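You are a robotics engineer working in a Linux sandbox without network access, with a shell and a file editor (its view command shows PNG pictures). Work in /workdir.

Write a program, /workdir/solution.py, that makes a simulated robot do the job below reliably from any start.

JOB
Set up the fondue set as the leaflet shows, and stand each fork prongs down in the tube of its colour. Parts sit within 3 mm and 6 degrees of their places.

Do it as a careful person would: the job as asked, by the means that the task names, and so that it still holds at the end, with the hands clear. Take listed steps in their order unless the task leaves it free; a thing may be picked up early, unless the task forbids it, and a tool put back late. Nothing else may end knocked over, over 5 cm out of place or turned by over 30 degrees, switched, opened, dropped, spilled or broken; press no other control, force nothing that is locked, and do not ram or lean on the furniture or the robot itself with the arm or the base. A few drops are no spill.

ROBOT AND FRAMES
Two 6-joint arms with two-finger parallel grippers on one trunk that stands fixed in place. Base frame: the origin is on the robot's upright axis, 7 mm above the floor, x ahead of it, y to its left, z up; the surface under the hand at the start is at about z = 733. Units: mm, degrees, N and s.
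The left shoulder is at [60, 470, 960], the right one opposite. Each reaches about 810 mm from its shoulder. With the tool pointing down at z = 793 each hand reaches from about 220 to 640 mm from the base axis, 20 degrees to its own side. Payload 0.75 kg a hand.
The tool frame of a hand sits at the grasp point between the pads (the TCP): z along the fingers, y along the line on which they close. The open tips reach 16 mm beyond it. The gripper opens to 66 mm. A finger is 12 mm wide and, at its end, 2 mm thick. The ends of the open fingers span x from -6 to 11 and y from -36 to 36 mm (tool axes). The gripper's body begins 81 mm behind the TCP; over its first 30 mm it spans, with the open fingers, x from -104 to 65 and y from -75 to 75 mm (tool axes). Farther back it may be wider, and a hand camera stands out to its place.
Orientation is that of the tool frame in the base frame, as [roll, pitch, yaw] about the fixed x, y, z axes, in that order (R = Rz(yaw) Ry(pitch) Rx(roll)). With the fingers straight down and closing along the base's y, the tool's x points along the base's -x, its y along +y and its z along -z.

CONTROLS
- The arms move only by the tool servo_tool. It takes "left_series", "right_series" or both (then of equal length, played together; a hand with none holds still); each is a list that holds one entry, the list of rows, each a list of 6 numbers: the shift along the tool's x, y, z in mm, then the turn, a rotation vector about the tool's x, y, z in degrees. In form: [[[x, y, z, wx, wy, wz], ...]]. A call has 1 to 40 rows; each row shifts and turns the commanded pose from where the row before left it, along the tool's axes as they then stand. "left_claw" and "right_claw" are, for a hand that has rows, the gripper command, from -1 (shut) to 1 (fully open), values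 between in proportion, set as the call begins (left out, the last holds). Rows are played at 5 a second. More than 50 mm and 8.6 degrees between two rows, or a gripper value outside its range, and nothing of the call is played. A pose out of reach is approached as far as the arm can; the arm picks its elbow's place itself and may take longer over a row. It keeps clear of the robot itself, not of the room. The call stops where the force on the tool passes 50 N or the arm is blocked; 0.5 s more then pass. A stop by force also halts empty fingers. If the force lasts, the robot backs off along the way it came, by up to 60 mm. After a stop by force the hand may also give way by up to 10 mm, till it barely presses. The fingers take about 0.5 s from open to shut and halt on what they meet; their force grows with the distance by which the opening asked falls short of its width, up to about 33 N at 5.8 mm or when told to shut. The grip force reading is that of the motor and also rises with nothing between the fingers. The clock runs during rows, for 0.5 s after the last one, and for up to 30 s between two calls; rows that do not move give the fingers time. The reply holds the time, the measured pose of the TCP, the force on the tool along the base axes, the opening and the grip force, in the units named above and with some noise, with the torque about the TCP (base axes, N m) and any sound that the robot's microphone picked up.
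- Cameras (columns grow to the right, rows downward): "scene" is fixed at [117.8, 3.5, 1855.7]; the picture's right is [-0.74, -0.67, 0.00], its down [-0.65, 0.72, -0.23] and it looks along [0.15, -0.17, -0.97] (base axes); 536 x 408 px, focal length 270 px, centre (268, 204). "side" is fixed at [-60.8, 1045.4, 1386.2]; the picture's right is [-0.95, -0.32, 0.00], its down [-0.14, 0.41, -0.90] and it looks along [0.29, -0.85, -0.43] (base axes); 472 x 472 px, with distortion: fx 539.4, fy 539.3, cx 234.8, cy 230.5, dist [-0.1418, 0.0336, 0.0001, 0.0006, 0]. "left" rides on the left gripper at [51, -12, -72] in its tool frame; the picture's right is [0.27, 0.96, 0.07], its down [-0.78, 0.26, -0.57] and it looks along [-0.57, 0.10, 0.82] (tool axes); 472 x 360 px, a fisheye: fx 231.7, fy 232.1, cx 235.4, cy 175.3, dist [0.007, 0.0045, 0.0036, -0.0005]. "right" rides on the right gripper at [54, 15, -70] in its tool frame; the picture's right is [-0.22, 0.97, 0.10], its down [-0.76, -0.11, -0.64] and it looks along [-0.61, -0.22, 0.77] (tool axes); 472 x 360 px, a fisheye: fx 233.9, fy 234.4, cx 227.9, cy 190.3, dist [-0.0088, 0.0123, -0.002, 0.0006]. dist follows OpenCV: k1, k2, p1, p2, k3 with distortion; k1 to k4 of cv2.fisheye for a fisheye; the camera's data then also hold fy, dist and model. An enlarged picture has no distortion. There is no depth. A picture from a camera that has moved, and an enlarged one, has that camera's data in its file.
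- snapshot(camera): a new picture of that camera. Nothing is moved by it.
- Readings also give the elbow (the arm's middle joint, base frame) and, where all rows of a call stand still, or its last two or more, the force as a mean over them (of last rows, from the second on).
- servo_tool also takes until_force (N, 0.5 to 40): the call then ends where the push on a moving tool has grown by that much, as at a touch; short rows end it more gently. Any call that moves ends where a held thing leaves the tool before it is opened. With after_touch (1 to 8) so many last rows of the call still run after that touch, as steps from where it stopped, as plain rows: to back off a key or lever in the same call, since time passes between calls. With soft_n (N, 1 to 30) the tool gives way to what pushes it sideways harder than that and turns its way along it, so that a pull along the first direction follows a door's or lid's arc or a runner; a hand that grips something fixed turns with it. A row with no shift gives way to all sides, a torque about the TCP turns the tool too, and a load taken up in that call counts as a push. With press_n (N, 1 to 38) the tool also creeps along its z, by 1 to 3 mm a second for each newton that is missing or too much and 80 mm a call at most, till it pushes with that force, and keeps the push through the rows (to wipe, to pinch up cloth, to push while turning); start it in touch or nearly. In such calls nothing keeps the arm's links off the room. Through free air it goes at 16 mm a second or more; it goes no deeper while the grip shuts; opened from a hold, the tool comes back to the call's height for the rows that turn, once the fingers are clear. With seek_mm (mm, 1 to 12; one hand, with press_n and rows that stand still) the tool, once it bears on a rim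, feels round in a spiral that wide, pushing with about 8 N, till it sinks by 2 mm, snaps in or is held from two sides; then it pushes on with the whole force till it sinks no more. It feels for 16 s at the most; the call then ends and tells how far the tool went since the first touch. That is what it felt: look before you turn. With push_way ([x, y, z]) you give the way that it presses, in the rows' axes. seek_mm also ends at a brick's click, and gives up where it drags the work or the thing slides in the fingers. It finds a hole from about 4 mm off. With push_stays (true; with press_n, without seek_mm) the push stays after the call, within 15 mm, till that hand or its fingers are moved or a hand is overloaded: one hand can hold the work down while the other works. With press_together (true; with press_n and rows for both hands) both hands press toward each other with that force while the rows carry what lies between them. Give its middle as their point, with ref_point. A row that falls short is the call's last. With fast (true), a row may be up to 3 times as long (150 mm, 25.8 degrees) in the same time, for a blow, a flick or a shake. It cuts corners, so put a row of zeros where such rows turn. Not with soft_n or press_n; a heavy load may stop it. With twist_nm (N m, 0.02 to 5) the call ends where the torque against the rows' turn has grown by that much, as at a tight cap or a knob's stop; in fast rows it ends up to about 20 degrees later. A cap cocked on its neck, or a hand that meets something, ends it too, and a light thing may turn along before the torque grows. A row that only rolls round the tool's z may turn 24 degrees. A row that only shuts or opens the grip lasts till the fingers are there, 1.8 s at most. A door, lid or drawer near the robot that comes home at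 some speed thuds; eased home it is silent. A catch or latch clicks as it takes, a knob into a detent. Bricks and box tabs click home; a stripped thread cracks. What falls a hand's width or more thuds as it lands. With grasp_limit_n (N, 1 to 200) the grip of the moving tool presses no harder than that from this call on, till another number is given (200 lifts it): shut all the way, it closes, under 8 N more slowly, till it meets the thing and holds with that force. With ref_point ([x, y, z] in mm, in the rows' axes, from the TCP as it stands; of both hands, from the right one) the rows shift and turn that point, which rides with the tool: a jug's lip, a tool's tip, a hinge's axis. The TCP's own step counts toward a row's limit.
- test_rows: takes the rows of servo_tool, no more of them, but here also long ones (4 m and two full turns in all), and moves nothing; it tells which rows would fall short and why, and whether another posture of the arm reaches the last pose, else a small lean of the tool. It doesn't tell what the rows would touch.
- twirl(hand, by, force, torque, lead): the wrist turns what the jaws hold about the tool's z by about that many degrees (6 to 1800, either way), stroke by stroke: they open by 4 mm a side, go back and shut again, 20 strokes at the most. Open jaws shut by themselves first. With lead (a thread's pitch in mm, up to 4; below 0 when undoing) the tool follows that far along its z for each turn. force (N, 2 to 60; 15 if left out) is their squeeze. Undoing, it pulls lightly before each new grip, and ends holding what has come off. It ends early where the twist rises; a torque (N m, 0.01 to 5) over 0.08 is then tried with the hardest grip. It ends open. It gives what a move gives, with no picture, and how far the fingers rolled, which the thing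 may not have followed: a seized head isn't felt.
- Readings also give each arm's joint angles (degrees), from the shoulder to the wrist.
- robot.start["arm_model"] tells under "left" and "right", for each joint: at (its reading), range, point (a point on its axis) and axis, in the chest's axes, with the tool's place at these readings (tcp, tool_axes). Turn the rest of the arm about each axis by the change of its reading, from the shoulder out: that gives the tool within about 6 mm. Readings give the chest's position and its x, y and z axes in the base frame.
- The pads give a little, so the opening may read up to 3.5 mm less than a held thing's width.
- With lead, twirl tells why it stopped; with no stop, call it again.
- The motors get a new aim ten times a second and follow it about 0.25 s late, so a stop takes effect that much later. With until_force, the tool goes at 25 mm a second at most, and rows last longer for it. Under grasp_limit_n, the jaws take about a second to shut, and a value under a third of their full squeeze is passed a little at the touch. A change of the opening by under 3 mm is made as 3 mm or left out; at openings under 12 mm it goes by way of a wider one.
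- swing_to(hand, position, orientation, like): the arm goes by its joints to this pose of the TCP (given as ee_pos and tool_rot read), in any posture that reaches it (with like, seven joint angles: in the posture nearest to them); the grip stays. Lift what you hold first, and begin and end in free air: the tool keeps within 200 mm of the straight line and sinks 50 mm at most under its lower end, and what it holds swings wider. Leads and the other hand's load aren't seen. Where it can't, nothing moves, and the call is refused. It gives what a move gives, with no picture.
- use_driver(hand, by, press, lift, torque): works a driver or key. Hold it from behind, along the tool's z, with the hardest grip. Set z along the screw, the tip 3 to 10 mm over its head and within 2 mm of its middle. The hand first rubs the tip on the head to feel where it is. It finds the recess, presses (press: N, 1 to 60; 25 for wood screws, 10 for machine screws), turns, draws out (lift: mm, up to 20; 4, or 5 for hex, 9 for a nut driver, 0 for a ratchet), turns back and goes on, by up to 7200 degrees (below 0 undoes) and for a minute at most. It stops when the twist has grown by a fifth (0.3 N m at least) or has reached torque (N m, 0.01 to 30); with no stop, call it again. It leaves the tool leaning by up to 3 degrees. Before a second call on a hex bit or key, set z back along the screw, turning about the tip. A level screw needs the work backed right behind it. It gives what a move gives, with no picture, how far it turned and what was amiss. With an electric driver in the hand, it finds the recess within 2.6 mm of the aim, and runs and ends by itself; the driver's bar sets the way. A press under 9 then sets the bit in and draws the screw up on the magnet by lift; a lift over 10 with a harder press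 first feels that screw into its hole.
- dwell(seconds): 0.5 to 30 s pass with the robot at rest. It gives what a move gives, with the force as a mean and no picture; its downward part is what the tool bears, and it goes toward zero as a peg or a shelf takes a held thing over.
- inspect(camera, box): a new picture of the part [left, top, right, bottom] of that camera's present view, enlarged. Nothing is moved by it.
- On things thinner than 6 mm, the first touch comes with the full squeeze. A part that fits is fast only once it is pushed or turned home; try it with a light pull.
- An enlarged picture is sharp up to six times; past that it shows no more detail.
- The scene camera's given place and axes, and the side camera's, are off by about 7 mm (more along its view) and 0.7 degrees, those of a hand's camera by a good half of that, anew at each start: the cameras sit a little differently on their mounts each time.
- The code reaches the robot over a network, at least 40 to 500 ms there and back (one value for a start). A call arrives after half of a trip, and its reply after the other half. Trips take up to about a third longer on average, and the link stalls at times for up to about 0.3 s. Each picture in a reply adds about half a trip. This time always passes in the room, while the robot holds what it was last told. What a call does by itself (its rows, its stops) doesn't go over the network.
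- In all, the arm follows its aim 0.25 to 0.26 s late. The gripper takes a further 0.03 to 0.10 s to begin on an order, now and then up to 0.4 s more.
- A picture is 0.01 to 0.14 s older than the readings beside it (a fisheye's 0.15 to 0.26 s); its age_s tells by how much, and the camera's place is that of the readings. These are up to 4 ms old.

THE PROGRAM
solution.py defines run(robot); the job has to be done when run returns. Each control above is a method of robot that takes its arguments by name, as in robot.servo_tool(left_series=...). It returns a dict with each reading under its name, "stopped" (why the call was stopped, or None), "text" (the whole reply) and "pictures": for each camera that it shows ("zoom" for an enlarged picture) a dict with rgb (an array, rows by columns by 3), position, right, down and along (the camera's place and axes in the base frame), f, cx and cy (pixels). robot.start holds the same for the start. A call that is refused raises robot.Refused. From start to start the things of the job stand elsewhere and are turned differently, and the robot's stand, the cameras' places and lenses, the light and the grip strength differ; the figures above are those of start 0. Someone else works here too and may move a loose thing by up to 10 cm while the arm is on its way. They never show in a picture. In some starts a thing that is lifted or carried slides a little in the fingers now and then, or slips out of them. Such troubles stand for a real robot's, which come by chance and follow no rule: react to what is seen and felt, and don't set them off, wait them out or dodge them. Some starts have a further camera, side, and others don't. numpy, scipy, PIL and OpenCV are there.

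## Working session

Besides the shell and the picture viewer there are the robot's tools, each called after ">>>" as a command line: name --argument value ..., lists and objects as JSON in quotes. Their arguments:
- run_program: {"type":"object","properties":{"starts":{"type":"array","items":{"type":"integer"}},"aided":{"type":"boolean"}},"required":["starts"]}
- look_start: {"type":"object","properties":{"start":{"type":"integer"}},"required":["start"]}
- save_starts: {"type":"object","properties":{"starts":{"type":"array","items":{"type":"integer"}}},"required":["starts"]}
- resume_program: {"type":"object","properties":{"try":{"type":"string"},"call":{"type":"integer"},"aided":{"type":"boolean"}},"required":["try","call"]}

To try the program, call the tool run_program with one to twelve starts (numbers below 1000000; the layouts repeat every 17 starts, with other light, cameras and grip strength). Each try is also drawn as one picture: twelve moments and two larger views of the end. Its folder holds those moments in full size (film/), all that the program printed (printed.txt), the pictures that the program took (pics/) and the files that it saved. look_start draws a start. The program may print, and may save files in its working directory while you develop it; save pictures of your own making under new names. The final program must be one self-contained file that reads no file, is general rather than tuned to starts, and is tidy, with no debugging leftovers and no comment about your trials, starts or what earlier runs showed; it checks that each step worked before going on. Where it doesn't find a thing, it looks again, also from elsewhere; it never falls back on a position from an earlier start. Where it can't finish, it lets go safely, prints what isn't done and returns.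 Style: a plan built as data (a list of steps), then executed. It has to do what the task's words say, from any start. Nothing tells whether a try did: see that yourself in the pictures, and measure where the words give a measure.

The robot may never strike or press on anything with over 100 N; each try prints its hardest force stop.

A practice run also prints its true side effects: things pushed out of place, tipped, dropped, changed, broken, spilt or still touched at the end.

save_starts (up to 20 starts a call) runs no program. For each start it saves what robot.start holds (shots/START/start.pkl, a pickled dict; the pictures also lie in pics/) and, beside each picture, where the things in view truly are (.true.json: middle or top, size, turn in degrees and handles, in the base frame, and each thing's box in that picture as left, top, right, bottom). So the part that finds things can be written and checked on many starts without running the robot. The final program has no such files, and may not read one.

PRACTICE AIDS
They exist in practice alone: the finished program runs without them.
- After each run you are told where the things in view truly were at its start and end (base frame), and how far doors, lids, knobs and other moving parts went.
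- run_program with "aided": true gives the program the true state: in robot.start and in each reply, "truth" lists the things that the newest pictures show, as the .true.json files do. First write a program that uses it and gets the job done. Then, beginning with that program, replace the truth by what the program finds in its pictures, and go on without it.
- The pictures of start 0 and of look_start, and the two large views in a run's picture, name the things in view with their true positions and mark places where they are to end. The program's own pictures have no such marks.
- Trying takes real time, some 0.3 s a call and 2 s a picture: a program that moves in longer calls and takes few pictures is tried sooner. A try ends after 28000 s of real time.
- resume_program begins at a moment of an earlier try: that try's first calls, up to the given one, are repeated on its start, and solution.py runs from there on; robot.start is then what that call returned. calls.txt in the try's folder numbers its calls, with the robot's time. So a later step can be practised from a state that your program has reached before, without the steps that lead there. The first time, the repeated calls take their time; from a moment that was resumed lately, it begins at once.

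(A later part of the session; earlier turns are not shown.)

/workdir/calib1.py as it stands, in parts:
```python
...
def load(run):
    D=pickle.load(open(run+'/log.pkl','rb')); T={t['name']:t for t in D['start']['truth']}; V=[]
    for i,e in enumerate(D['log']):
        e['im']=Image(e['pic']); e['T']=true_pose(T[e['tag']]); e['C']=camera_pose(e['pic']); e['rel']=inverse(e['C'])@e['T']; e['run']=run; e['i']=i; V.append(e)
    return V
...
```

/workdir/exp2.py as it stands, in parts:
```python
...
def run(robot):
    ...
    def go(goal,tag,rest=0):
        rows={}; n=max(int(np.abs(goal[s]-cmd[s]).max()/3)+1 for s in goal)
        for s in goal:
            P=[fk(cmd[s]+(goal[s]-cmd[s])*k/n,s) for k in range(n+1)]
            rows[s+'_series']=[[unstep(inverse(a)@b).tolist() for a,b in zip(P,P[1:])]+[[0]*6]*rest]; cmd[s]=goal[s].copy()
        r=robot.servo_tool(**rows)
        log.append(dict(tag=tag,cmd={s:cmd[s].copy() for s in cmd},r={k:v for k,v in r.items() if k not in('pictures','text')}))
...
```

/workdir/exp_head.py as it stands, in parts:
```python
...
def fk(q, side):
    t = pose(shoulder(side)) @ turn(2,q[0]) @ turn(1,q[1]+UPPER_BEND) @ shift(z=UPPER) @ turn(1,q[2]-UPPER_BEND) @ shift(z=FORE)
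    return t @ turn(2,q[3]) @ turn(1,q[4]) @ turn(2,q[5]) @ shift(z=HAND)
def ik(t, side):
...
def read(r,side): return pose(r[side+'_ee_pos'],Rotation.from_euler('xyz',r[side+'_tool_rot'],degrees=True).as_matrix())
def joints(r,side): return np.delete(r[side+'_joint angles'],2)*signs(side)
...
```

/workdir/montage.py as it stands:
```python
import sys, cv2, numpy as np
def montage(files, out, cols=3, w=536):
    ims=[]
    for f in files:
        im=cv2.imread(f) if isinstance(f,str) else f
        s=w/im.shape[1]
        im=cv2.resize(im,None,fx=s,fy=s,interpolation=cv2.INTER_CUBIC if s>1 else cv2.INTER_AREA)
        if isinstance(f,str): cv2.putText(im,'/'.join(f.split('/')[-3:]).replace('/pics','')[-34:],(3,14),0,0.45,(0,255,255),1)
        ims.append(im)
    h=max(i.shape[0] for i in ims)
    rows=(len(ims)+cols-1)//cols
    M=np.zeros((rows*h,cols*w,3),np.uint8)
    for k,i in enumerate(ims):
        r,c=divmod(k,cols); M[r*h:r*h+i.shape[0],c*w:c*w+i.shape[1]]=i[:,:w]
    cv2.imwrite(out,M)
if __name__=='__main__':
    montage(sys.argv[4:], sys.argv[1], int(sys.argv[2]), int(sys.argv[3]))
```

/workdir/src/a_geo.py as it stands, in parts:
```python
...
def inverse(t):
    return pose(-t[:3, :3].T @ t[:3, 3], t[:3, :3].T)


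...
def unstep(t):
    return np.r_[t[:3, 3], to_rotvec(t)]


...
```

>>> run_program --starts '[7,8,9,10]' --aided true

```text
start 7: the program crashed; ended at 14 s after 17 calls; force stops 0; side effects: none; picture: runs/008_start7/film.png
truly, at the start (base frame, mm): slate slab middle [634.0, -161.0, 782.0], turned -107.0 degrees; burner cup middle [452.0, -151.0, 750.0], turned -100.0 degrees; fuel paste tin middle [441.0, -282.0, 753.0], turned -127.0 degrees; burner cover middle [443.0, -8.0, 746.0], turned 160.0 degrees; stove leg middle [404.0, -379.0, 788.0], turned -172.0 degrees; stove leg middle [421.0, -418.0, 788.0], turned -131.0 degrees; stove leg middle [438.0, -456.0, 788.0], turned -89.0 degrees; iron ring middle [656.0, 147.0, 753.0], turned 92.0 degrees; small caquelon middle [594.0, -505.0, 772.0], turned 93.0 degrees; long fork middle [456.0, 189.0, 745.0], turned -103.0 degrees; long fork middle [500.0, 160.0, 745.0], turned -94.0 degrees; long fork middle [534.0, 99.0, 745.0], turned -92.0 degrees; long fork middle [412.0, 184.0, 745.0], turned -91.0 degrees; leg block middle [421.0, -418.0, 751.0], turned -67.0 degrees
truly, at the end (base frame, mm): slate slab middle [634.0, -161.0, 782.0], turned -107.0 degrees; burner cup middle [452.0, -151.0, 750.0], turned -100.0 degrees; fuel paste tin middle [441.0, -282.0, 753.0], turned -127.0 degrees; burner cover middle [443.0, -8.0, 746.0], turned 160.0 degrees; stove leg middle [404.0, -379.0, 788.0], turned -172.0 degrees; stove leg middle [421.0, -418.0, 788.0], turned -131.0 degrees; stove leg middle [438.0, -456.0, 788.0], turned -89.0 degrees; iron ring middle [656.0, 147.0, 753.0], turned 92.0 degrees; small caquelon middle [594.0, -505.0, 772.0], turned 93.0 degrees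; long fork middle [456.0, 189.0, 745.0], turned -103.0 degrees; long fork middle [500.0, 160.0, 745.0], turned -94.0 degrees; long fork middle [534.0, 99.0, 745.0], turned -92.0 degrees; long fork middle [412.0, 184.0, 745.0], turned -91.0 degrees; leg block middle [421.0, -418.0, 751.0], turned -67.0 degrees; wooden rest middle [654.0, 151.0, 745.0], turned -106.0 degrees; pepper mill middle [1008.0, 379.0, 829.0], turned -112.0 degrees
Traceback (most recent call last):
  File "solution.py", line 159, in run
    go({s:cmd[s]+2.9*d[s] for s in base},'big'); go({s:cmd[s]+2*d[s] for s in base},'big')
    ~~^^^^^^^^^^^^^^^^^^^^^^^^^^^^^^^^^^^^^^^^^
  File "solution.py", line 147, in go
    r=robot.servo_tool(**rows)
Refused: row 1 steps farther than a row can; nothing moved

start 8: the program crashed; ended at 13 s after 14 calls; force stops 0; side effects: none; picture: runs/008_start8/film.png
truly, at the start (base frame, mm): slate slab middle [553.0, -72.0, 778.0], turned -84.0 degrees; burner cup middle [324.0, -60.0, 746.0], turned -71.0 degrees; fuel paste tin middle [343.0, -275.0, 749.0], turned 35.0 degrees; burner cover middle [381.0, 43.0, 742.0], turned 24.0 degrees; stove leg middle [350.0, -390.0, 784.0], turned -95.0 degrees; stove leg middle [340.0, -431.0, 784.0], turned 130.0 degrees; stove leg middle [329.0, -471.0, 784.0], turned -102.0 degrees; iron ring middle [564.0, 224.0, 749.0], turned 83.0 degrees; small caquelon middle [600.0, -397.0, 768.0], turned -7.0 degrees; long fork middle [276.0, 312.0, 741.0], turned 97.0 degrees; long fork middle [322.0, 255.0, 741.0], turned 93.0 degrees; long fork middle [380.0, 244.0, 741.0], turned 86.0 degrees; long fork middle [433.0, 269.0, 741.0], turned 76.0 degrees; leg block middle [340.0, -431.0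, 747.0], turned -105.0 degrees
truly, at the end (base frame, mm): slate slab middle [553.0, -72.0, 778.0], turned -84.0 degrees; burner cup middle [324.0, -60.0, 746.0], turned -71.0 degrees; fuel paste tin middle [343.0, -275.0, 749.0], turned 35.0 degrees; burner cover middle [381.0, 43.0, 742.0], turned 24.0 degrees; stove leg middle [350.0, -390.0, 784.0], turned -95.0 degrees; stove leg middle [340.0, -431.0, 784.0], turned 130.0 degrees; stove leg middle [329.0, -471.0, 784.0], turned -102.0 degrees; iron ring middle [564.0, 224.0, 749.0], turned 83.0 degrees; small caquelon middle [600.0, -397.0, 768.0], turned -7.0 degrees; long fork middle [276.0, 312.0, 741.0], turned 97.0 degrees; long fork middle [322.0, 255.0, 741.0], turned 93.0 degrees; long fork middle [380.0, 244.0, 741.0], turned 86.0 degrees; long fork middle [433.0, 269.0, 741.0], turned 76.0 degrees; leg block middle [340.0, -431.0, 747.0], turned -105.0 degrees; wooden rest middle [566.0, 219.0, 741.0], turned -112.0 degrees
Traceback (most recent call last):
  File "solution.py", line 159, in run
    go({s:cmd[s]+2.9*d[s] for s in base},'big'); go({s:cmd[s]+2*d[s] for s in base},'big')
    ~~^^^^^^^^^^^^^^^^^^^^^^^^^^^^^^^^^^^^^^^^^
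  File "solution.py", line 147, in go
    r=robot.servo_tool(**rows)
Refused: row 1 steps farther than a row can; nothing moved

start 9: the program crashed; ended at 15 s after 17 calls; force stops 0; side effects: none; picture: runs/008_start9/film.png
truly, at the start (base frame, mm): slate slab middle [534.0, -162.0, 774.0], turned -38.0 degrees; burner cup middle [326.0, -186.0, 742.0], turned 163.0 degrees; fuel paste tin middle [277.0, -350.0, 745.0], turned -77.0 degrees; burner cover middle [322.0, -28.0, 738.0], turned -7.0 degrees; stove leg middle [299.0, -434.0, 780.0], turned 160.0 degrees; stove leg middle [289.0, -475.0, 780.0], turned -79.0 degrees; stove leg middle [280.0, -516.0, 780.0], turned 171.0 degrees; iron ring middle [575.0, 72.0, 745.0], turned 78.0 degrees; small caquelon middle [549.0, -533.0, 764.0], turned 73.0 degrees; long fork middle [338.0, 198.0, 737.0], turned -82.0 degrees; long fork middle [424.0, 104.0, 737.0], turned 88.0 degrees; long fork middle [376.0, 202.0, 737.0], turned 100.0 degrees; long fork middle [273.0, 189.0, 737.0], turned -90.0 degrees; wooden rest middle [572.0, 72.0, 737.0], turned -95.0 degrees; leg block middle [289.0, -475.0, 743.0], turned -103.0 degrees
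truly, at the end (base frame, mm): slate slab middle [534.0, -162.0, 774.0], turned -38.0 degrees; burner cup middle [326.0, -186.0, 742.0], turned 163.0 degrees; fuel paste tin middle [277.0, -350.0, 745.0], turned -77.0 degrees; burner cover middle [322.0, -28.0, 738.0], turned -7.0 degrees; stove leg middle [299.0, -434.0, 780.0], turned 160.0 degrees; stove leg middle [289.0, -475.0, 780.0], turned -79.0 degrees; stove leg middle [280.0, -516.0, 780.0], turned 171.0 degrees; iron ring middle [575.0, 72.0, 745.0], turned 78.0 degrees; small caquelon middle [549.0, -533.0, 764.0], turned 73.0 degrees; long fork middle [338.0, 198.0, 737.0], turned -82.0 degrees; long fork middle [424.0, 104.0, 737.0], turned 88.0 degrees; long fork middle [376.0, 202.0, 737.0], turned 100.0 degrees; long fork middle [273.0, 189.0, 737.0], turned -90.0 degrees; leg block middle [289.0, -475.0, 743.0], turned -103.0 degrees; pepper mill middle [858.0, 438.0, 821.0], turned -106.0 degrees; wooden rest middle [572.0, 72.0, 737.0], turned -95.0 degrees
Traceback (most recent call last):
  File "solution.py", line 159, in run
    go({s:cmd[s]+2.9*d[s] for s in base},'big'); go({s:cmd[s]+2*d[s] for s in base},'big')
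    ~~^^^^^^^^^^^^^^^^^^^^^^^^^^^^^^^^^^^^^^^^^
  File "solution.py", line 147, in go
    r=robot.servo_tool(**rows)
Refused: row 1 steps farther than a row can; nothing moved

start 10: the program crashed; ended at 97 s after 101 calls; force stops 0; side effects: none; picture: runs/008_start10/film.png
truly, at the start (base frame, mm): slate slab middle [589.0, -117.0, 780.0], turned -91.0 degrees; burner cup middle [346.0, -156.0, 747.0], turned 173.0 degrees; fuel paste tin middle [451.0, -310.0, 750.0], turned -51.0 degrees; burner cover middle [358.0, -29.0, 744.0], turned 57.0 degrees; stove leg middle [467.0, -402.0, 786.0], turned -102.0 degrees; stove leg middle [468.0, -444.0, 786.0], turned 35.0 degrees; stove leg middle [469.0, -486.0, 786.0], turned 162.0 degrees; iron ring middle [623.0, 125.0, 751.0], turned 100.0 degrees; small caquelon middle [716.0, -427.0, 770.0], turned 2.0 degrees; long fork middle [424.0, 169.0, 742.0], turned -101.0 degrees; long fork middle [396.0, 185.0, 742.0], turned -95.0 degrees; long fork middle [282.0, 171.0, 742.0], turned -87.0 degrees; long fork middle [333.0, 225.0, 742.0], turned -73.0 degrees; leg block middle [468.0, -444.0, 749.0], turned -89.0 degrees
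truly, at the end (base frame, mm): slate slab middle [589.0, -117.0, 780.0], turned -91.0 degrees; burner cup middle [346.0, -156.0, 747.0], turned 173.0 degrees; fuel paste tin middle [451.0, -310.0, 750.0], turned -51.0 degrees; burner cover middle [358.0, -29.0, 744.0], turned 57.0 degrees; stove leg middle [467.0, -402.0, 786.0], turned -102.0 degrees; stove leg middle [468.0, -444.0, 786.0], turned 35.0 degrees; stove leg middle [469.0, -486.0, 786.0], turned 162.0 degrees; iron ring middle [623.0, 125.0, 751.0], turned 100.0 degrees; small caquelon middle [716.0, -427.0, 770.0], turned 2.0 degrees; long fork middle [424.0, 169.0, 742.0], turned -101.0 degrees; long fork middle [396.0, 185.0, 742.0], turned -95.0 degrees; long fork middle [282.0, 171.0, 742.0], turned -87.0 degrees; long fork middle [333.0, 225.0, 742.0], turned -73.0 degrees; leg block middle [468.0, -444.0, 749.0], turned -89.0 degrees; pepper mill middle [803.0, 497.0, 826.0], turned -147.0 degrees
Traceback (most recent call last):
  File "solution.py", line 159, in run
    go({s:cmd[s]+2.9*d[s] for s in base},'big'); go({s:cmd[s]+2*d[s] for s in base},'big')
    ~~^^^^^^^^^^^^^^^^^^^^^^^^^^^^^^^^^^^^^^^^^
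  File "solution.py", line 147, in go
    r=robot.servo_tool(**rows)
Refused: row 1 steps farther than a row can; nothing moved
```

```bash
cd /workdir && python3 - <<'E'
s=open('exp2.py').read()
s=s.replace(".max()/3)+1",".max()/1.5)+1").replace("        r=robot.servo_tool(**rows)\n","        for i in range(0,n+rest,40): r=robot.servo_tool(**{k:[v[0][i:i+40]] for k,v in rows.items()})\n")
open('exp2.py','w').write(s)
E
cat src/a_geo.py > solution.py; sed '/^def run/,$d' exp_head.py >> solution.py; cat exp2.py >> solution.py
```

```text
(no output)
```

>>> run_program --starts '[7,9,14,15]' --aided true

```text
start 7: the program ran to its end; ended at 152 s after 129 calls; force stops 0; side effects: none; picture: runs/009_start7/film.png
truly, at the start (base frame, mm): slate slab middle [634.0, -161.0, 782.0], turned -107.0 degrees; burner cup middle [452.0, -151.0, 750.0], turned -100.0 degrees; fuel paste tin middle [441.0, -282.0, 753.0], turned -127.0 degrees; burner cover middle [443.0, -8.0, 746.0], turned 160.0 degrees; stove leg middle [404.0, -379.0, 788.0], turned -172.0 degrees; stove leg middle [421.0, -418.0, 788.0], turned -131.0 degrees; stove leg middle [438.0, -456.0, 788.0], turned -89.0 degrees; iron ring middle [656.0, 147.0, 753.0], turned 92.0 degrees; small caquelon middle [594.0, -505.0, 772.0], turned 93.0 degrees; long fork middle [456.0, 189.0, 745.0], turned -103.0 degrees; long fork middle [500.0, 160.0, 745.0], turned -94.0 degrees; long fork middle [534.0, 99.0, 745.0], turned -92.0 degrees; long fork middle [412.0, 184.0, 745.0], turned -91.0 degrees; leg block middle [421.0, -418.0, 751.0], turned -67.0 degrees
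truly, at the end (base frame, mm): slate slab middle [634.0, -161.0, 782.0], turned -107.0 degrees; burner cup middle [452.0, -151.0, 750.0], turned -100.0 degrees; fuel paste tin middle [441.0, -282.0, 753.0], turned -127.0 degrees; burner cover middle [443.0, -8.0, 746.0], turned 160.0 degrees; stove leg middle [404.0, -379.0, 788.0], turned -172.0 degrees; stove leg middle [421.0, -418.0, 788.0], turned -131.0 degrees; stove leg middle [438.0, -456.0, 788.0], turned -89.0 degrees; iron ring middle [656.0, 147.0, 753.0], turned 92.0 degrees; small caquelon middle [594.0, -505.0, 772.0], turned 93.0 degrees; long fork middle [456.0, 189.0, 745.0], turned -103.0 degrees; long fork middle [500.0, 160.0, 745.0], turned -94.0 degrees; long fork middle [534.0, 99.0, 745.0], turned -92.0 degrees; long fork middle [412.0, 184.0, 745.0], turned -91.0 degrees; leg block middle [421.0, -418.0, 751.0], turned -67.0 degrees; wooden rest middle [654.0, 151.0, 745.0], turned -106.0 degrees; pepper mill middle [1008.0, 379.0, 829.0], turned -112.0 degrees
12 1130.3

start 9: the program ran to its end; ended at 161 s after 130 calls; force stops 0; side effects: none; picture: runs/009_start9/film.png
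truly, at the start (base frame, mm): slate slab middle [534.0, -162.0, 774.0], turned -38.0 degrees; burner cup middle [326.0, -186.0, 742.0], turned 163.0 degrees; fuel paste tin middle [277.0, -350.0, 745.0], turned -77.0 degrees; burner cover middle [322.0, -28.0, 738.0], turned -7.0 degrees; stove leg middle [299.0, -434.0, 780.0], turned 160.0 degrees; stove leg middle [289.0, -475.0, 780.0], turned -79.0 degrees; stove leg middle [280.0, -516.0, 780.0], turned 171.0 degrees; iron ring middle [575.0, 72.0, 745.0], turned 78.0 degrees; small caquelon middle [549.0, -533.0, 764.0], turned 73.0 degrees; long fork middle [338.0, 198.0, 737.0], turned -82.0 degrees; long fork middle [424.0, 104.0, 737.0], turned 88.0 degrees; long fork middle [376.0, 202.0, 737.0], turned 100.0 degrees; long fork middle [273.0, 189.0, 737.0], turned -90.0 degrees; wooden rest middle [572.0, 72.0, 737.0], turned -95.0 degrees; leg block middle [289.0, -475.0, 743.0], turned -103.0 degrees
truly, at the end (base frame, mm): slate slab middle [534.0, -162.0, 774.0], turned -38.0 degrees; burner cup middle [326.0, -186.0, 742.0], turned 163.0 degrees; fuel paste tin middle [277.0, -350.0, 745.0], turned -77.0 degrees; burner cover middle [322.0, -28.0, 738.0], turned -7.0 degrees; stove leg middle [299.0, -434.0, 780.0], turned 160.0 degrees; stove leg middle [289.0, -475.0, 780.0], turned -79.0 degrees; stove leg middle [280.0, -516.0, 780.0], turned 171.0 degrees; iron ring middle [575.0, 72.0, 745.0], turned 78.0 degrees; small caquelon middle [549.0, -533.0, 764.0], turned 73.0 degrees; long fork middle [338.0, 198.0, 737.0], turned -82.0 degrees; long fork middle [424.0, 104.0, 737.0], turned 88.0 degrees; long fork middle [376.0, 202.0, 737.0], turned 100.0 degrees; long fork middle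 [273.0, 189.0, 737.0], turned -90.0 degrees; leg block middle [289.0, -475.0, 743.0], turned -103.0 degrees; wooden rest middle [572.0, 72.0, 737.0], turned -95.0 degrees
12 1173.8

start 14: the program ran to its end; ended at 162 s after 127 calls; force stops 0; side effects: none; picture: runs/009_start14/film.png
truly, at the start (base frame, mm): slate slab middle [538.0, -55.0, 783.0], turned -168.0 degrees; burner cup middle [604.0, -226.0, 751.0], turned 100.0 degrees; fuel paste tin middle [336.0, -102.0, 754.0], turned 27.0 degrees; burner cover middle [277.0, 15.0, 747.0], turned 6.0 degrees; stove leg middle [353.0, -265.0, 789.0], turned -135.0 degrees; stove leg middle [345.0, -307.0, 789.0], turned -33.0 degrees; stove leg middle [338.0, -348.0, 789.0], turned 62.0 degrees; iron ring middle [502.0, 176.0, 754.0], turned -84.0 degrees; small caquelon middle [610.0, -434.0, 773.0], turned 125.0 degrees; long fork middle [301.0, 237.0, 746.0], turned -102.0 degrees; long fork middle [392.0, 216.0, 746.0], turned -85.0 degrees; long fork middle [338.0, 117.0, 746.0], turned -95.0 degrees; long fork middle [216.0, 209.0, 746.0], turned -93.0 degrees; leg block middle [345.0, -307.0, 752.0], turned -100.0 degrees; wooden rest middle [498.0, 179.0, 746.0], turned -92.0 degrees
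truly, at the end (base frame, mm): slate slab middle [538.0, -55.0, 783.0], turned -168.0 degrees; burner cup middle [604.0, -226.0, 751.0], turned 100.0 degrees; fuel paste tin middle [336.0, -102.0, 754.0], turned 27.0 degrees; burner cover middle [277.0, 15.0, 747.0], turned 6.0 degrees; stove leg middle [353.0, -265.0, 789.0], turned -135.0 degrees; stove leg middle [345.0, -307.0, 789.0], turned -33.0 degrees; stove leg middle [338.0, -348.0, 789.0], turned 62.0 degrees; iron ring middle [502.0, 176.0, 754.0], turned -84.0 degrees; small caquelon middle [610.0, -434.0, 773.0], turned 125.0 degrees; long fork middle [301.0, 237.0, 746.0], turned -102.0 degrees; long fork middle [392.0, 216.0, 746.0], turned -85.0 degrees; long fork middle [338.0, 117.0, 746.0], turned -95.0 degrees; long fork middle [216.0, 209.0, 746.0], turned -93.0 degrees; pepper mill middle [778.0, 458.0, 830.0], turned -130.0 degrees; wooden rest middle [498.0, 179.0, 746.0], turned -92.0 degrees; leg block middle [345.0, -307.0, 752.0], turned -100.0 degrees
11 1142.7

start 15: the program ran to its end; ended at 133 s after 124 calls; force stops 0; side effects: none; picture: runs/009_start15/film.png
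truly, at the start (base frame, mm): slate slab middle [555.0, -44.0, 776.0], turned -91.0 degrees; burner cup middle [342.0, 144.0, 743.0], turned 178.0 degrees; fuel paste tin middle [376.0, -204.0, 746.0], turned 168.0 degrees; burner cover middle [417.0, -18.0, 740.0], turned 172.0 degrees; stove leg middle [404.0, -339.0, 782.0], turned 23.0 degrees; stove leg middle [407.0, -381.0, 782.0], turned 87.0 degrees; stove leg middle [409.0, -422.0, 782.0], turned 108.0 degrees; iron ring middle [571.0, 290.0, 747.0], turned 135.0 degrees; small caquelon middle [603.0, -342.0, 766.0], turned -116.0 degrees; long fork middle [278.0, 357.0, 739.0], turned 98.0 degrees; long fork middle [430.0, 370.0, 739.0], turned 89.0 degrees; long fork middle [390.0, 303.0, 739.0], turned 100.0 degrees; long fork middle [359.0, 326.0, 739.0], turned 99.0 degrees; wooden rest middle [572.0, 286.0, 738.0], turned -46.0 degrees; leg block middle [407.0, -381.0, 745.0], turned -87.0 degrees
truly, at the end (base frame, mm): slate slab middle [555.0, -44.0, 776.0], turned -91.0 degrees; burner cup middle [342.0, 144.0, 743.0], turned 178.0 degrees; fuel paste tin middle [376.0, -204.0, 746.0], turned 168.0 degrees; burner cover middle [417.0, -18.0, 740.0], turned 172.0 degrees; stove leg middle [404.0, -339.0, 782.0], turned 23.0 degrees; stove leg middle [407.0, -381.0, 782.0], turned 87.0 degrees; stove leg middle [409.0, -422.0, 782.0], turned 108.0 degrees; iron ring middle [571.0, 290.0, 747.0], turned 135.0 degrees; small caquelon middle [603.0, -342.0, 766.0], turned -116.0 degrees; long fork middle [278.0, 357.0, 739.0], turned 98.0 degrees; long fork middle [430.0, 370.0, 739.0], turned 89.0 degrees; long fork middle [390.0, 303.0, 739.0], turned 100.0 degrees; long fork middle [359.0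, 326.0, 739.0], turned 99.0 degrees; leg block middle [407.0, -381.0, 745.0], turned -87.0 degrees; wooden rest middle [572.0, 286.0, 738.0], turned -46.0 degrees; pepper mill middle [833.0, 641.0, 822.0], turned -98.0 degrees
9 1144.9
```

```bash
cd /workdir && cat > fric.py <<'E'
import pickle,sys,glob
exec(open('src/a_geo.py').read()); exec(open('exp_head.py').read().split('def run')[0])
from scipy.optimize import least_squares
np.set_printoptions(precision=2,suppress=True,linewidth=200)
def fine(r,side):
    q=joints(r,side); t=read(r,side); return ik(t,side) if ik(t,side) is not None else q
def plot(series,w=520,h=230):
    im=np.full((h,w,3),255,'u1'); 
    for (x,y),c in zip(series,[(255,0,0),(0,150,0),(0,0,255),(200,0,200),(0,160,200),(120,120,0),(0,0,0),(120,120,120)]):
        P=np.c_[np.array(x)*(w-10)+5,h/2-np.array(y)*h/2].astype(int); cv2.polylines(im,[P],False,c,1,cv2.LINE_AA)
        for p in P: cv2.circle(im,tuple(p.tolist()),1,c,-1)
    cv2.line(im,(0,h//2),(w,h//2),(180,180,180)); cv2.rectangle(im,(0,0),(w-1,h-1),(0,0,0)); return im
if __name__=='__main__':
    D=pickle.load(open('runs/009_start7/log.pkl','rb')); L=D['log']; n=len(L)//4
    for k in(1,2):
      print('posture',L[k*n]['cmd']['right'])
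      q0=fine(L[k*n+3]['r'],'right'); c0=L[k*n+3]['cmd']['right']
      for e in L[k*n:(k+1)*n]:
        q=fine(e['r'],'right'); print('%-5s'%e['tag'],'cmd',e['cmd']['right']-c0,'q',q-q0,'lag',e['cmd']['right']-q)
    print(np.array([joints(e['r'],'right')-fine(e['r'],'right') for e in L]).mean(0),np.array([joints(e['r'],'right')-fine(e['r'],'right') for e in L]).std(0))
E
python3 fric.py
```

```text
posture [ 9.54 18.1  94.72  2.17 34.15 -3.67]
far   cmd [ 4.9  4.9 -4.9 -4.9 -4.9 -4.9] q [ 4.59  3.05 -4.08 -4.96 -4.6  -3.84] lag [ 0.02 -0.24 -0.81  0.26 -0.32 -0.83]
rest  cmd [ 4.9  4.9 -4.9 -4.9 -4.9 -4.9] q [ 4.59  3.07 -4.1  -4.96 -4.59 -3.85] lag [ 0.03 -0.26 -0.78  0.26 -0.33 -0.83]
big   cmd [ 2.  2. -2. -2. -2. -2.] q [ 2.12  2.2  -2.09 -2.5  -2.06 -1.54] lag [-0.4  -2.29  0.1   0.7   0.05 -0.23]
big   cmd [0. 0. 0. 0. 0. 0.] q [0. 0. 0. 0. 0. 0.] lag [-0.29 -2.09  0.02  0.2  -0.01  0.22]
on    cmd [-0.06 -0.06  0.06  0.06  0.06  0.06] q [-0.28 -0.02  0.06  0.4   0.23 -0.17] lag [-0.07 -2.14  0.02 -0.14 -0.19  0.45]
on    cmd [-0.12 -0.12  0.12  0.12  0.12  0.12] q [-0.28 -0.04  0.02 -0.19  0.26  0.66] lag [-0.13 -2.17  0.12  0.51 -0.16 -0.31]
on    cmd [-0.18 -0.18  0.18  0.18  0.18  0.18] q [-0.28 -0.07  0.02 -0.2   0.29  0.66] lag [-0.19 -2.2   0.17  0.58 -0.12 -0.26]
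on    cmd [-0.24 -0.24  0.24  0.24  0.24  0.24] q [-0.37 -0.08 -0.01  0.29  0.39  0.49] lag [-0.16 -2.25  0.26  0.15 -0.16 -0.03]
on    cmd [-0.3 -0.3  0.3  0.3  0.3  0.3] q [-0.4  -0.07  0.04  0.19  0.42  0.73] lag [-0.19 -2.32  0.28  0.31 -0.13 -0.21]
on    cmd [-0.36 -0.36  0.36  0.36  0.36  0.36] q [-0.46 -0.17  0.28  0.34  0.27  0.63] lag [-0.19 -2.28  0.1   0.22  0.08 -0.05]
on    cmd [-0.42 -0.42  0.42  0.42  0.42  0.42] q [-0.47 -0.12  0.19  0.35  0.4   0.64] lag [-0.24 -2.39  0.24  0.27  0.   -0.  ]
on    cmd [-0.48 -0.48  0.48  0.48  0.48  0.48] q [-0.5  -0.43  0.72  0.5   0.28  0.58] lag [-0.27 -2.14 -0.22  0.18  0.19  0.12]
back  cmd [-0.41 -0.23  0.36  0.33  0.38  0.33] q [-0.53 -0.5   0.82  0.52  0.25  0.54] lag [-0.17 -1.82 -0.45  0.01  0.12  0.02]
back  cmd [-0.34  0.02  0.24  0.18  0.28  0.18] q [-0.53 -0.5   0.82  0.52  0.25  0.54] lag [-0.1  -1.57 -0.57 -0.14  0.02 -0.13]
back  cmd [-0.27  0.27  0.12  0.03  0.18  0.03] q [-0.5  -0.47  0.65 -0.04  0.34  0.64] lag [-0.06 -1.36 -0.52  0.28 -0.17 -0.39]
back  cmd [-0.2   0.52  0.   -0.12  0.08 -0.12] q [-0.53 -0.46  0.65  0.05  0.35  0.45] lag [ 0.04 -1.11 -0.63  0.03 -0.29 -0.35]
back  cmd [-0.13  0.77 -0.12 -0.27 -0.02 -0.27] q [-0.48 -0.45  0.65 -0.42  0.28  0.57] lag [ 0.06 -0.87 -0.76  0.35 -0.31 -0.62]
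back  cmd [-0.06  1.02 -0.24 -0.42 -0.12 -0.42] q [-0.44 -0.46  0.49 -0.41  0.16  0.48] lag [ 0.09 -0.61 -0.72  0.19 -0.3  -0.68]
back  cmd [ 0.01  1.27 -0.36 -0.57 -0.22 -0.57] q [-0.37 -0.44  0.32 -0.69  0.15  0.39] lag [ 0.09 -0.38 -0.66  0.32 -0.38 -0.74]
back  cmd [ 0.08  1.52 -0.48 -0.72 -0.32 -0.72] q [-0.22 -0.43  0.37 -0.77 -0.28  0.1 ] lag [ 0.01 -0.15 -0.84  0.25 -0.06 -0.59]
back  cmd [ 0.15  1.77 -0.6  -0.87 -0.42 -0.87] q [-0.21 -0.05  0.21 -0.48 -0.33 -0.67] lag [ 0.07 -0.27 -0.79 -0.19 -0.1   0.02]
back  cmd [ 0.22  2.02 -0.72 -1.02 -0.52 -1.02] q [-0.1   0.27 -0.17 -0.95 -0.12 -0.73] lag [ 0.03 -0.34 -0.54  0.13 -0.41 -0.07]
back  cmd [ 0.29  2.27 -0.84 -1.17 -0.62 -1.17] q [-0.08  0.42 -0.25 -0.98 -0.17 -0.86] lag [ 0.08 -0.24 -0.57  0.01 -0.47 -0.08]
back  cmd [ 0.36  2.52 -0.96 -1.32 -0.72 -1.32] q [-0.07  0.73 -0.43 -0.9  -0.1  -1.  ] lag [ 0.14 -0.3  -0.52 -0.22 -0.64 -0.1 ]
back  cmd [ 0.43  2.77 -1.08 -1.47 -0.82 -1.47] q [-0.01  0.84 -0.54 -0.95 -0.59 -1.14] lag [ 0.15 -0.17 -0.53 -0.32 -0.25 -0.11]
back  cmd [ 0.5   3.02 -1.2  -1.62 -0.92 -1.62] q [ 0.22  1.13 -0.58 -1.56 -0.58 -1.08] lag [-0.01 -0.2  -0.6   0.14 -0.35 -0.32]
big   cmd [ 2.5   5.02 -3.2  -3.62 -2.92 -3.62] q [ 2.12  2.98 -2.15 -3.57 -2.66 -2.83] lag [ 0.09 -0.05 -1.03  0.15 -0.27 -0.57]
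rest  cmd [ 2.5   5.02 -3.2  -3.62 -2.92 -3.62] q [ 2.14  3.01 -2.21 -3.68 -2.64 -2.81] lag [ 0.07 -0.08 -0.97  0.26 -0.3  -0.59]
posture [  0.54  21.46  79.85  30.04  64.46 -68.93]
far   cmd [-4.9 -4.9 -4.9 -4.9 -4.9  4.9] q [-4.61 -4.67 -4.44 -4.63 -4.58  4.84] lag [-0.1  -0.52 -0.43  0.24 -0.13 -0.12]
rest  cmd [-4.9 -4.9 -4.9 -4.9 -4.9  4.9] q [-4.63 -4.7  -4.38 -4.52 -4.64  4.76] lag [-0.08 -0.49 -0.49  0.13 -0.08 -0.04]
big   cmd [-2. -2. -2. -2. -2.  2.] q [-2.   -1.96 -2.07 -1.83 -2.3   1.96] lag [ 0.19 -0.33  0.1   0.33  0.48 -0.14]
big   cmd [0. 0. 0. 0. 0. 0.] q [0. 0. 0. 0. 0. 0.] lag [ 0.19 -0.29  0.04  0.51  0.19 -0.18]
on    cmd [ 0.1  0.1  0.1  0.1  0.1 -0.1] q [ 0.13  0.06  0.29  0.21 -0.03 -0.07] lag [ 0.16 -0.25 -0.15  0.4   0.31 -0.22]
on    cmd [ 0.2  0.2  0.2  0.2  0.2 -0.2] q [ 0.19  0.13  0.48  0.22  0.06 -0.3 ] lag [ 0.2  -0.22 -0.24  0.49  0.33 -0.08]
on    cmd [ 0.3  0.3  0.3  0.3  0.3 -0.3] q [ 0.39  0.12  0.5   0.22  0.05 -0.31] lag [ 0.11 -0.11 -0.16  0.59  0.44 -0.17]
on    cmd [ 0.4  0.4  0.4  0.4  0.4 -0.4] q [ 0.45  0.46  0.45  0.42  0.36 -0.28] lag [ 0.14 -0.35 -0.02  0.49  0.23 -0.3 ]
on    cmd [ 0.5  0.5  0.5  0.5  0.5 -0.5] q [ 0.59  0.44  0.43  0.4   0.43 -0.31] lag [ 0.1  -0.23  0.1   0.61  0.26 -0.37]
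on    cmd [ 0.6  0.6  0.6  0.6  0.6 -0.6] q [ 0.7   0.59  0.54  0.65  0.68 -0.36] lag [ 0.09 -0.29  0.09  0.45  0.11 -0.42]
on    cmd [ 0.7  0.7  0.7  0.7  0.7 -0.7] q [ 0.73  0.61  0.84  0.77  0.65 -0.63] lag [ 0.16 -0.2  -0.1   0.44  0.23 -0.25]
on    cmd [ 0.8  0.8  0.8  0.8  0.8 -0.8] q [ 0.72  0.82  0.76  0.97  1.13 -0.78] lag [ 0.27 -0.31  0.08  0.34 -0.15 -0.2 ]
back  cmd [ 0.73  0.55  0.68  0.65  0.7  -0.65] q [ 0.73  0.92  0.91  0.99  1.09 -0.79] lag [ 0.19 -0.66 -0.19  0.17 -0.2  -0.04]
back  cmd [ 0.66  0.3   0.56  0.5   0.6  -0.5 ] q [ 0.73  0.98  0.8   0.77  1.23 -0.72] lag [ 0.12 -0.97 -0.2   0.23 -0.45  0.04]
back  cmd [ 0.59  0.05  0.44  0.35  0.5  -0.35] q [ 0.73  0.95  0.85  0.79  1.16 -0.65] lag [ 0.05 -1.19 -0.38  0.07 -0.47  0.12]
back  cmd [ 0.52 -0.2   0.32  0.2   0.4  -0.2 ] q [ 0.74  0.94  0.79  0.63  0.73 -0.56] lag [-0.03 -1.43 -0.44  0.07 -0.14  0.18]
back  cmd [ 0.45 -0.45  0.2   0.05  0.3  -0.05] q [ 0.75  0.91  0.82  0.43  0.58 -0.25] lag [-0.11 -1.65 -0.58  0.13 -0.09  0.02]
back  cmd [ 0.38 -0.7   0.08 -0.1   0.2   0.1 ] q [0.67 0.91 0.32 0.14 0.72 0.15] lag [-0.09 -1.91 -0.2   0.27 -0.33 -0.24]
back  cmd [ 0.31 -0.95 -0.04 -0.25  0.1   0.25] q [ 0.67  0.89  0.38 -0.    0.48  0.3 ] lag [-0.16 -2.13 -0.38  0.26 -0.19 -0.23]
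back  cmd [ 0.24 -1.2  -0.16 -0.4   0.    0.4 ] q [ 0.51  0.86  0.42 -0.03  0.39  0.25] lag [-0.08 -2.36 -0.55  0.14 -0.21 -0.03]
back  cmd [ 0.17 -1.45 -0.28 -0.55 -0.1   0.55] q [ 0.52  0.76  0.35 -0.36  0.3   0.52] lag [-0.16 -2.51 -0.59  0.32 -0.21 -0.15]
back  cmd [ 0.1 -1.7 -0.4 -0.7 -0.2  0.7] q [ 0.36  0.58  0.25 -0.43  0.3   0.53] lag [-0.07 -2.57 -0.62  0.23 -0.31 -0.01]
back  cmd [ 0.03 -1.95 -0.52 -0.85 -0.3   0.85] q [ 0.32  0.41  0.11 -0.4   0.28  0.5 ] lag [-0.1  -2.66 -0.6   0.06 -0.4   0.17]
back  cmd [-0.04 -2.2  -0.64 -1.   -0.4   1.  ] q [ 0.34 -0.12  0.04 -0.68 -0.23  0.72] lag [-0.19 -2.37 -0.65  0.19  0.02  0.1 ]
back  cmd [-0.11 -2.45 -0.76 -1.15 -0.5   1.15] q [ 0.25 -0.21 -0.07 -0.78 -0.31  0.95] lag [-0.17 -2.53 -0.65  0.14 -0.    0.02]
back  cmd [-0.18 -2.7  -0.88 -1.3  -0.6   1.3 ] q [ 0.21 -0.45 -0.18 -1.09 -0.36  1.23] lag [-0.2  -2.55 -0.67  0.29 -0.05 -0.11]
big   cmd [-2.18 -4.7  -2.88 -3.3  -2.6   3.3 ] q [-1.65 -2.6  -1.77 -2.87 -2.31  2.95] lag [-0.34 -2.4  -1.08  0.08 -0.1   0.17]
rest  cmd [-2.18 -4.7  -2.88 -3.3  -2.6   3.3 ] q [-1.66 -2.61 -1.78 -2.91 -2.39  2.97] lag [-0.33 -2.38 -1.07  0.12 -0.03  0.15]
[-0.    0.05 -0.06 -0.01  0.05 -0.05] [0.04 0.04 0.05 0.05 0.05 0.06]
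```

```bash
cd /workdir && cat > /tmp/c.py <<'E'
import sys; sys.path.insert(0,'/workdir')
from fric import *
ims=[]; A=[]
for run in sorted(glob.glob('runs/009_*')):
    D=pickle.load(open(run+'/log.pkl','rb')); L=D['log']; n=len(L)//4
    for side in('left','right'):
        S=[]
        for k in range(4):
            E=L[k*n+3:k*n+12]
            d=np.array([unstep(inverse(fk(e['cmd'][side],side))@read(e['r'],side)) for e in E]); S.append(d.std(0))
            dq=np.array([e['cmd'][side]-fine(e['r'],side) for e in E]); A.append(dq.std(0))
        print(run,side,'tool std',np.mean(S,0),'joint std',np.mean(A[-4:],0))
    for j in range(6):
        ser=[]
        for side in('left','right'):
            for k in range(4):
                E=L[k*n+2:(k+1)*n]; y=np.array([e['cmd'][side][j]-fine(e['r'],side)[j] for e in E]); 
                ser.append((np.linspace(0,1,len(y)),(y+(1.4 if j==1 else 0))/(1.8 if j==1 else 1.2)))
        if run.endswith(('t7','t9')): ims.append(plot(ser))
from montage import montage
montage(ims,'v/m.png',3,520)
E
python3 /tmp/c.py
```

```text
runs/009_start14 left tool std [0.43 0.36 0.31 0.09 0.08 0.1 ] joint std [0.06 0.08 0.13 0.14 0.13 0.16]
runs/009_start14 right tool std [0.6  0.83 0.44 0.14 0.13 0.09] joint std [0.11 0.12 0.2  0.17 0.13 0.2 ]
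runs/009_start15 left tool std [0.54 0.6  0.53 0.1  0.1  0.12] joint std [0.07 0.09 0.14 0.14 0.12 0.2 ]
runs/009_start15 right tool std [0.53 0.4  0.41 0.1  0.1  0.12] joint std [0.1  0.11 0.12 0.17 0.13 0.23]
runs/009_start7 left tool std [0.5  0.38 0.48 0.08 0.11 0.11] joint std [0.06 0.09 0.13 0.1  0.11 0.11]
runs/009_start7 right tool std [0.45 0.42 0.38 0.1  0.08 0.09] joint std [0.08 0.08 0.11 0.11 0.11 0.16]
runs/009_start9 left tool std [0.47 0.35 0.68 0.09 0.21 0.12] joint std [0.09 0.09 0.11 0.24 0.15 0.23]
runs/009_start9 right tool std [0.38 0.34 0.44 0.09 0.13 0.15] joint std [0.08 0.1  0.12 0.18 0.14 0.15]
```

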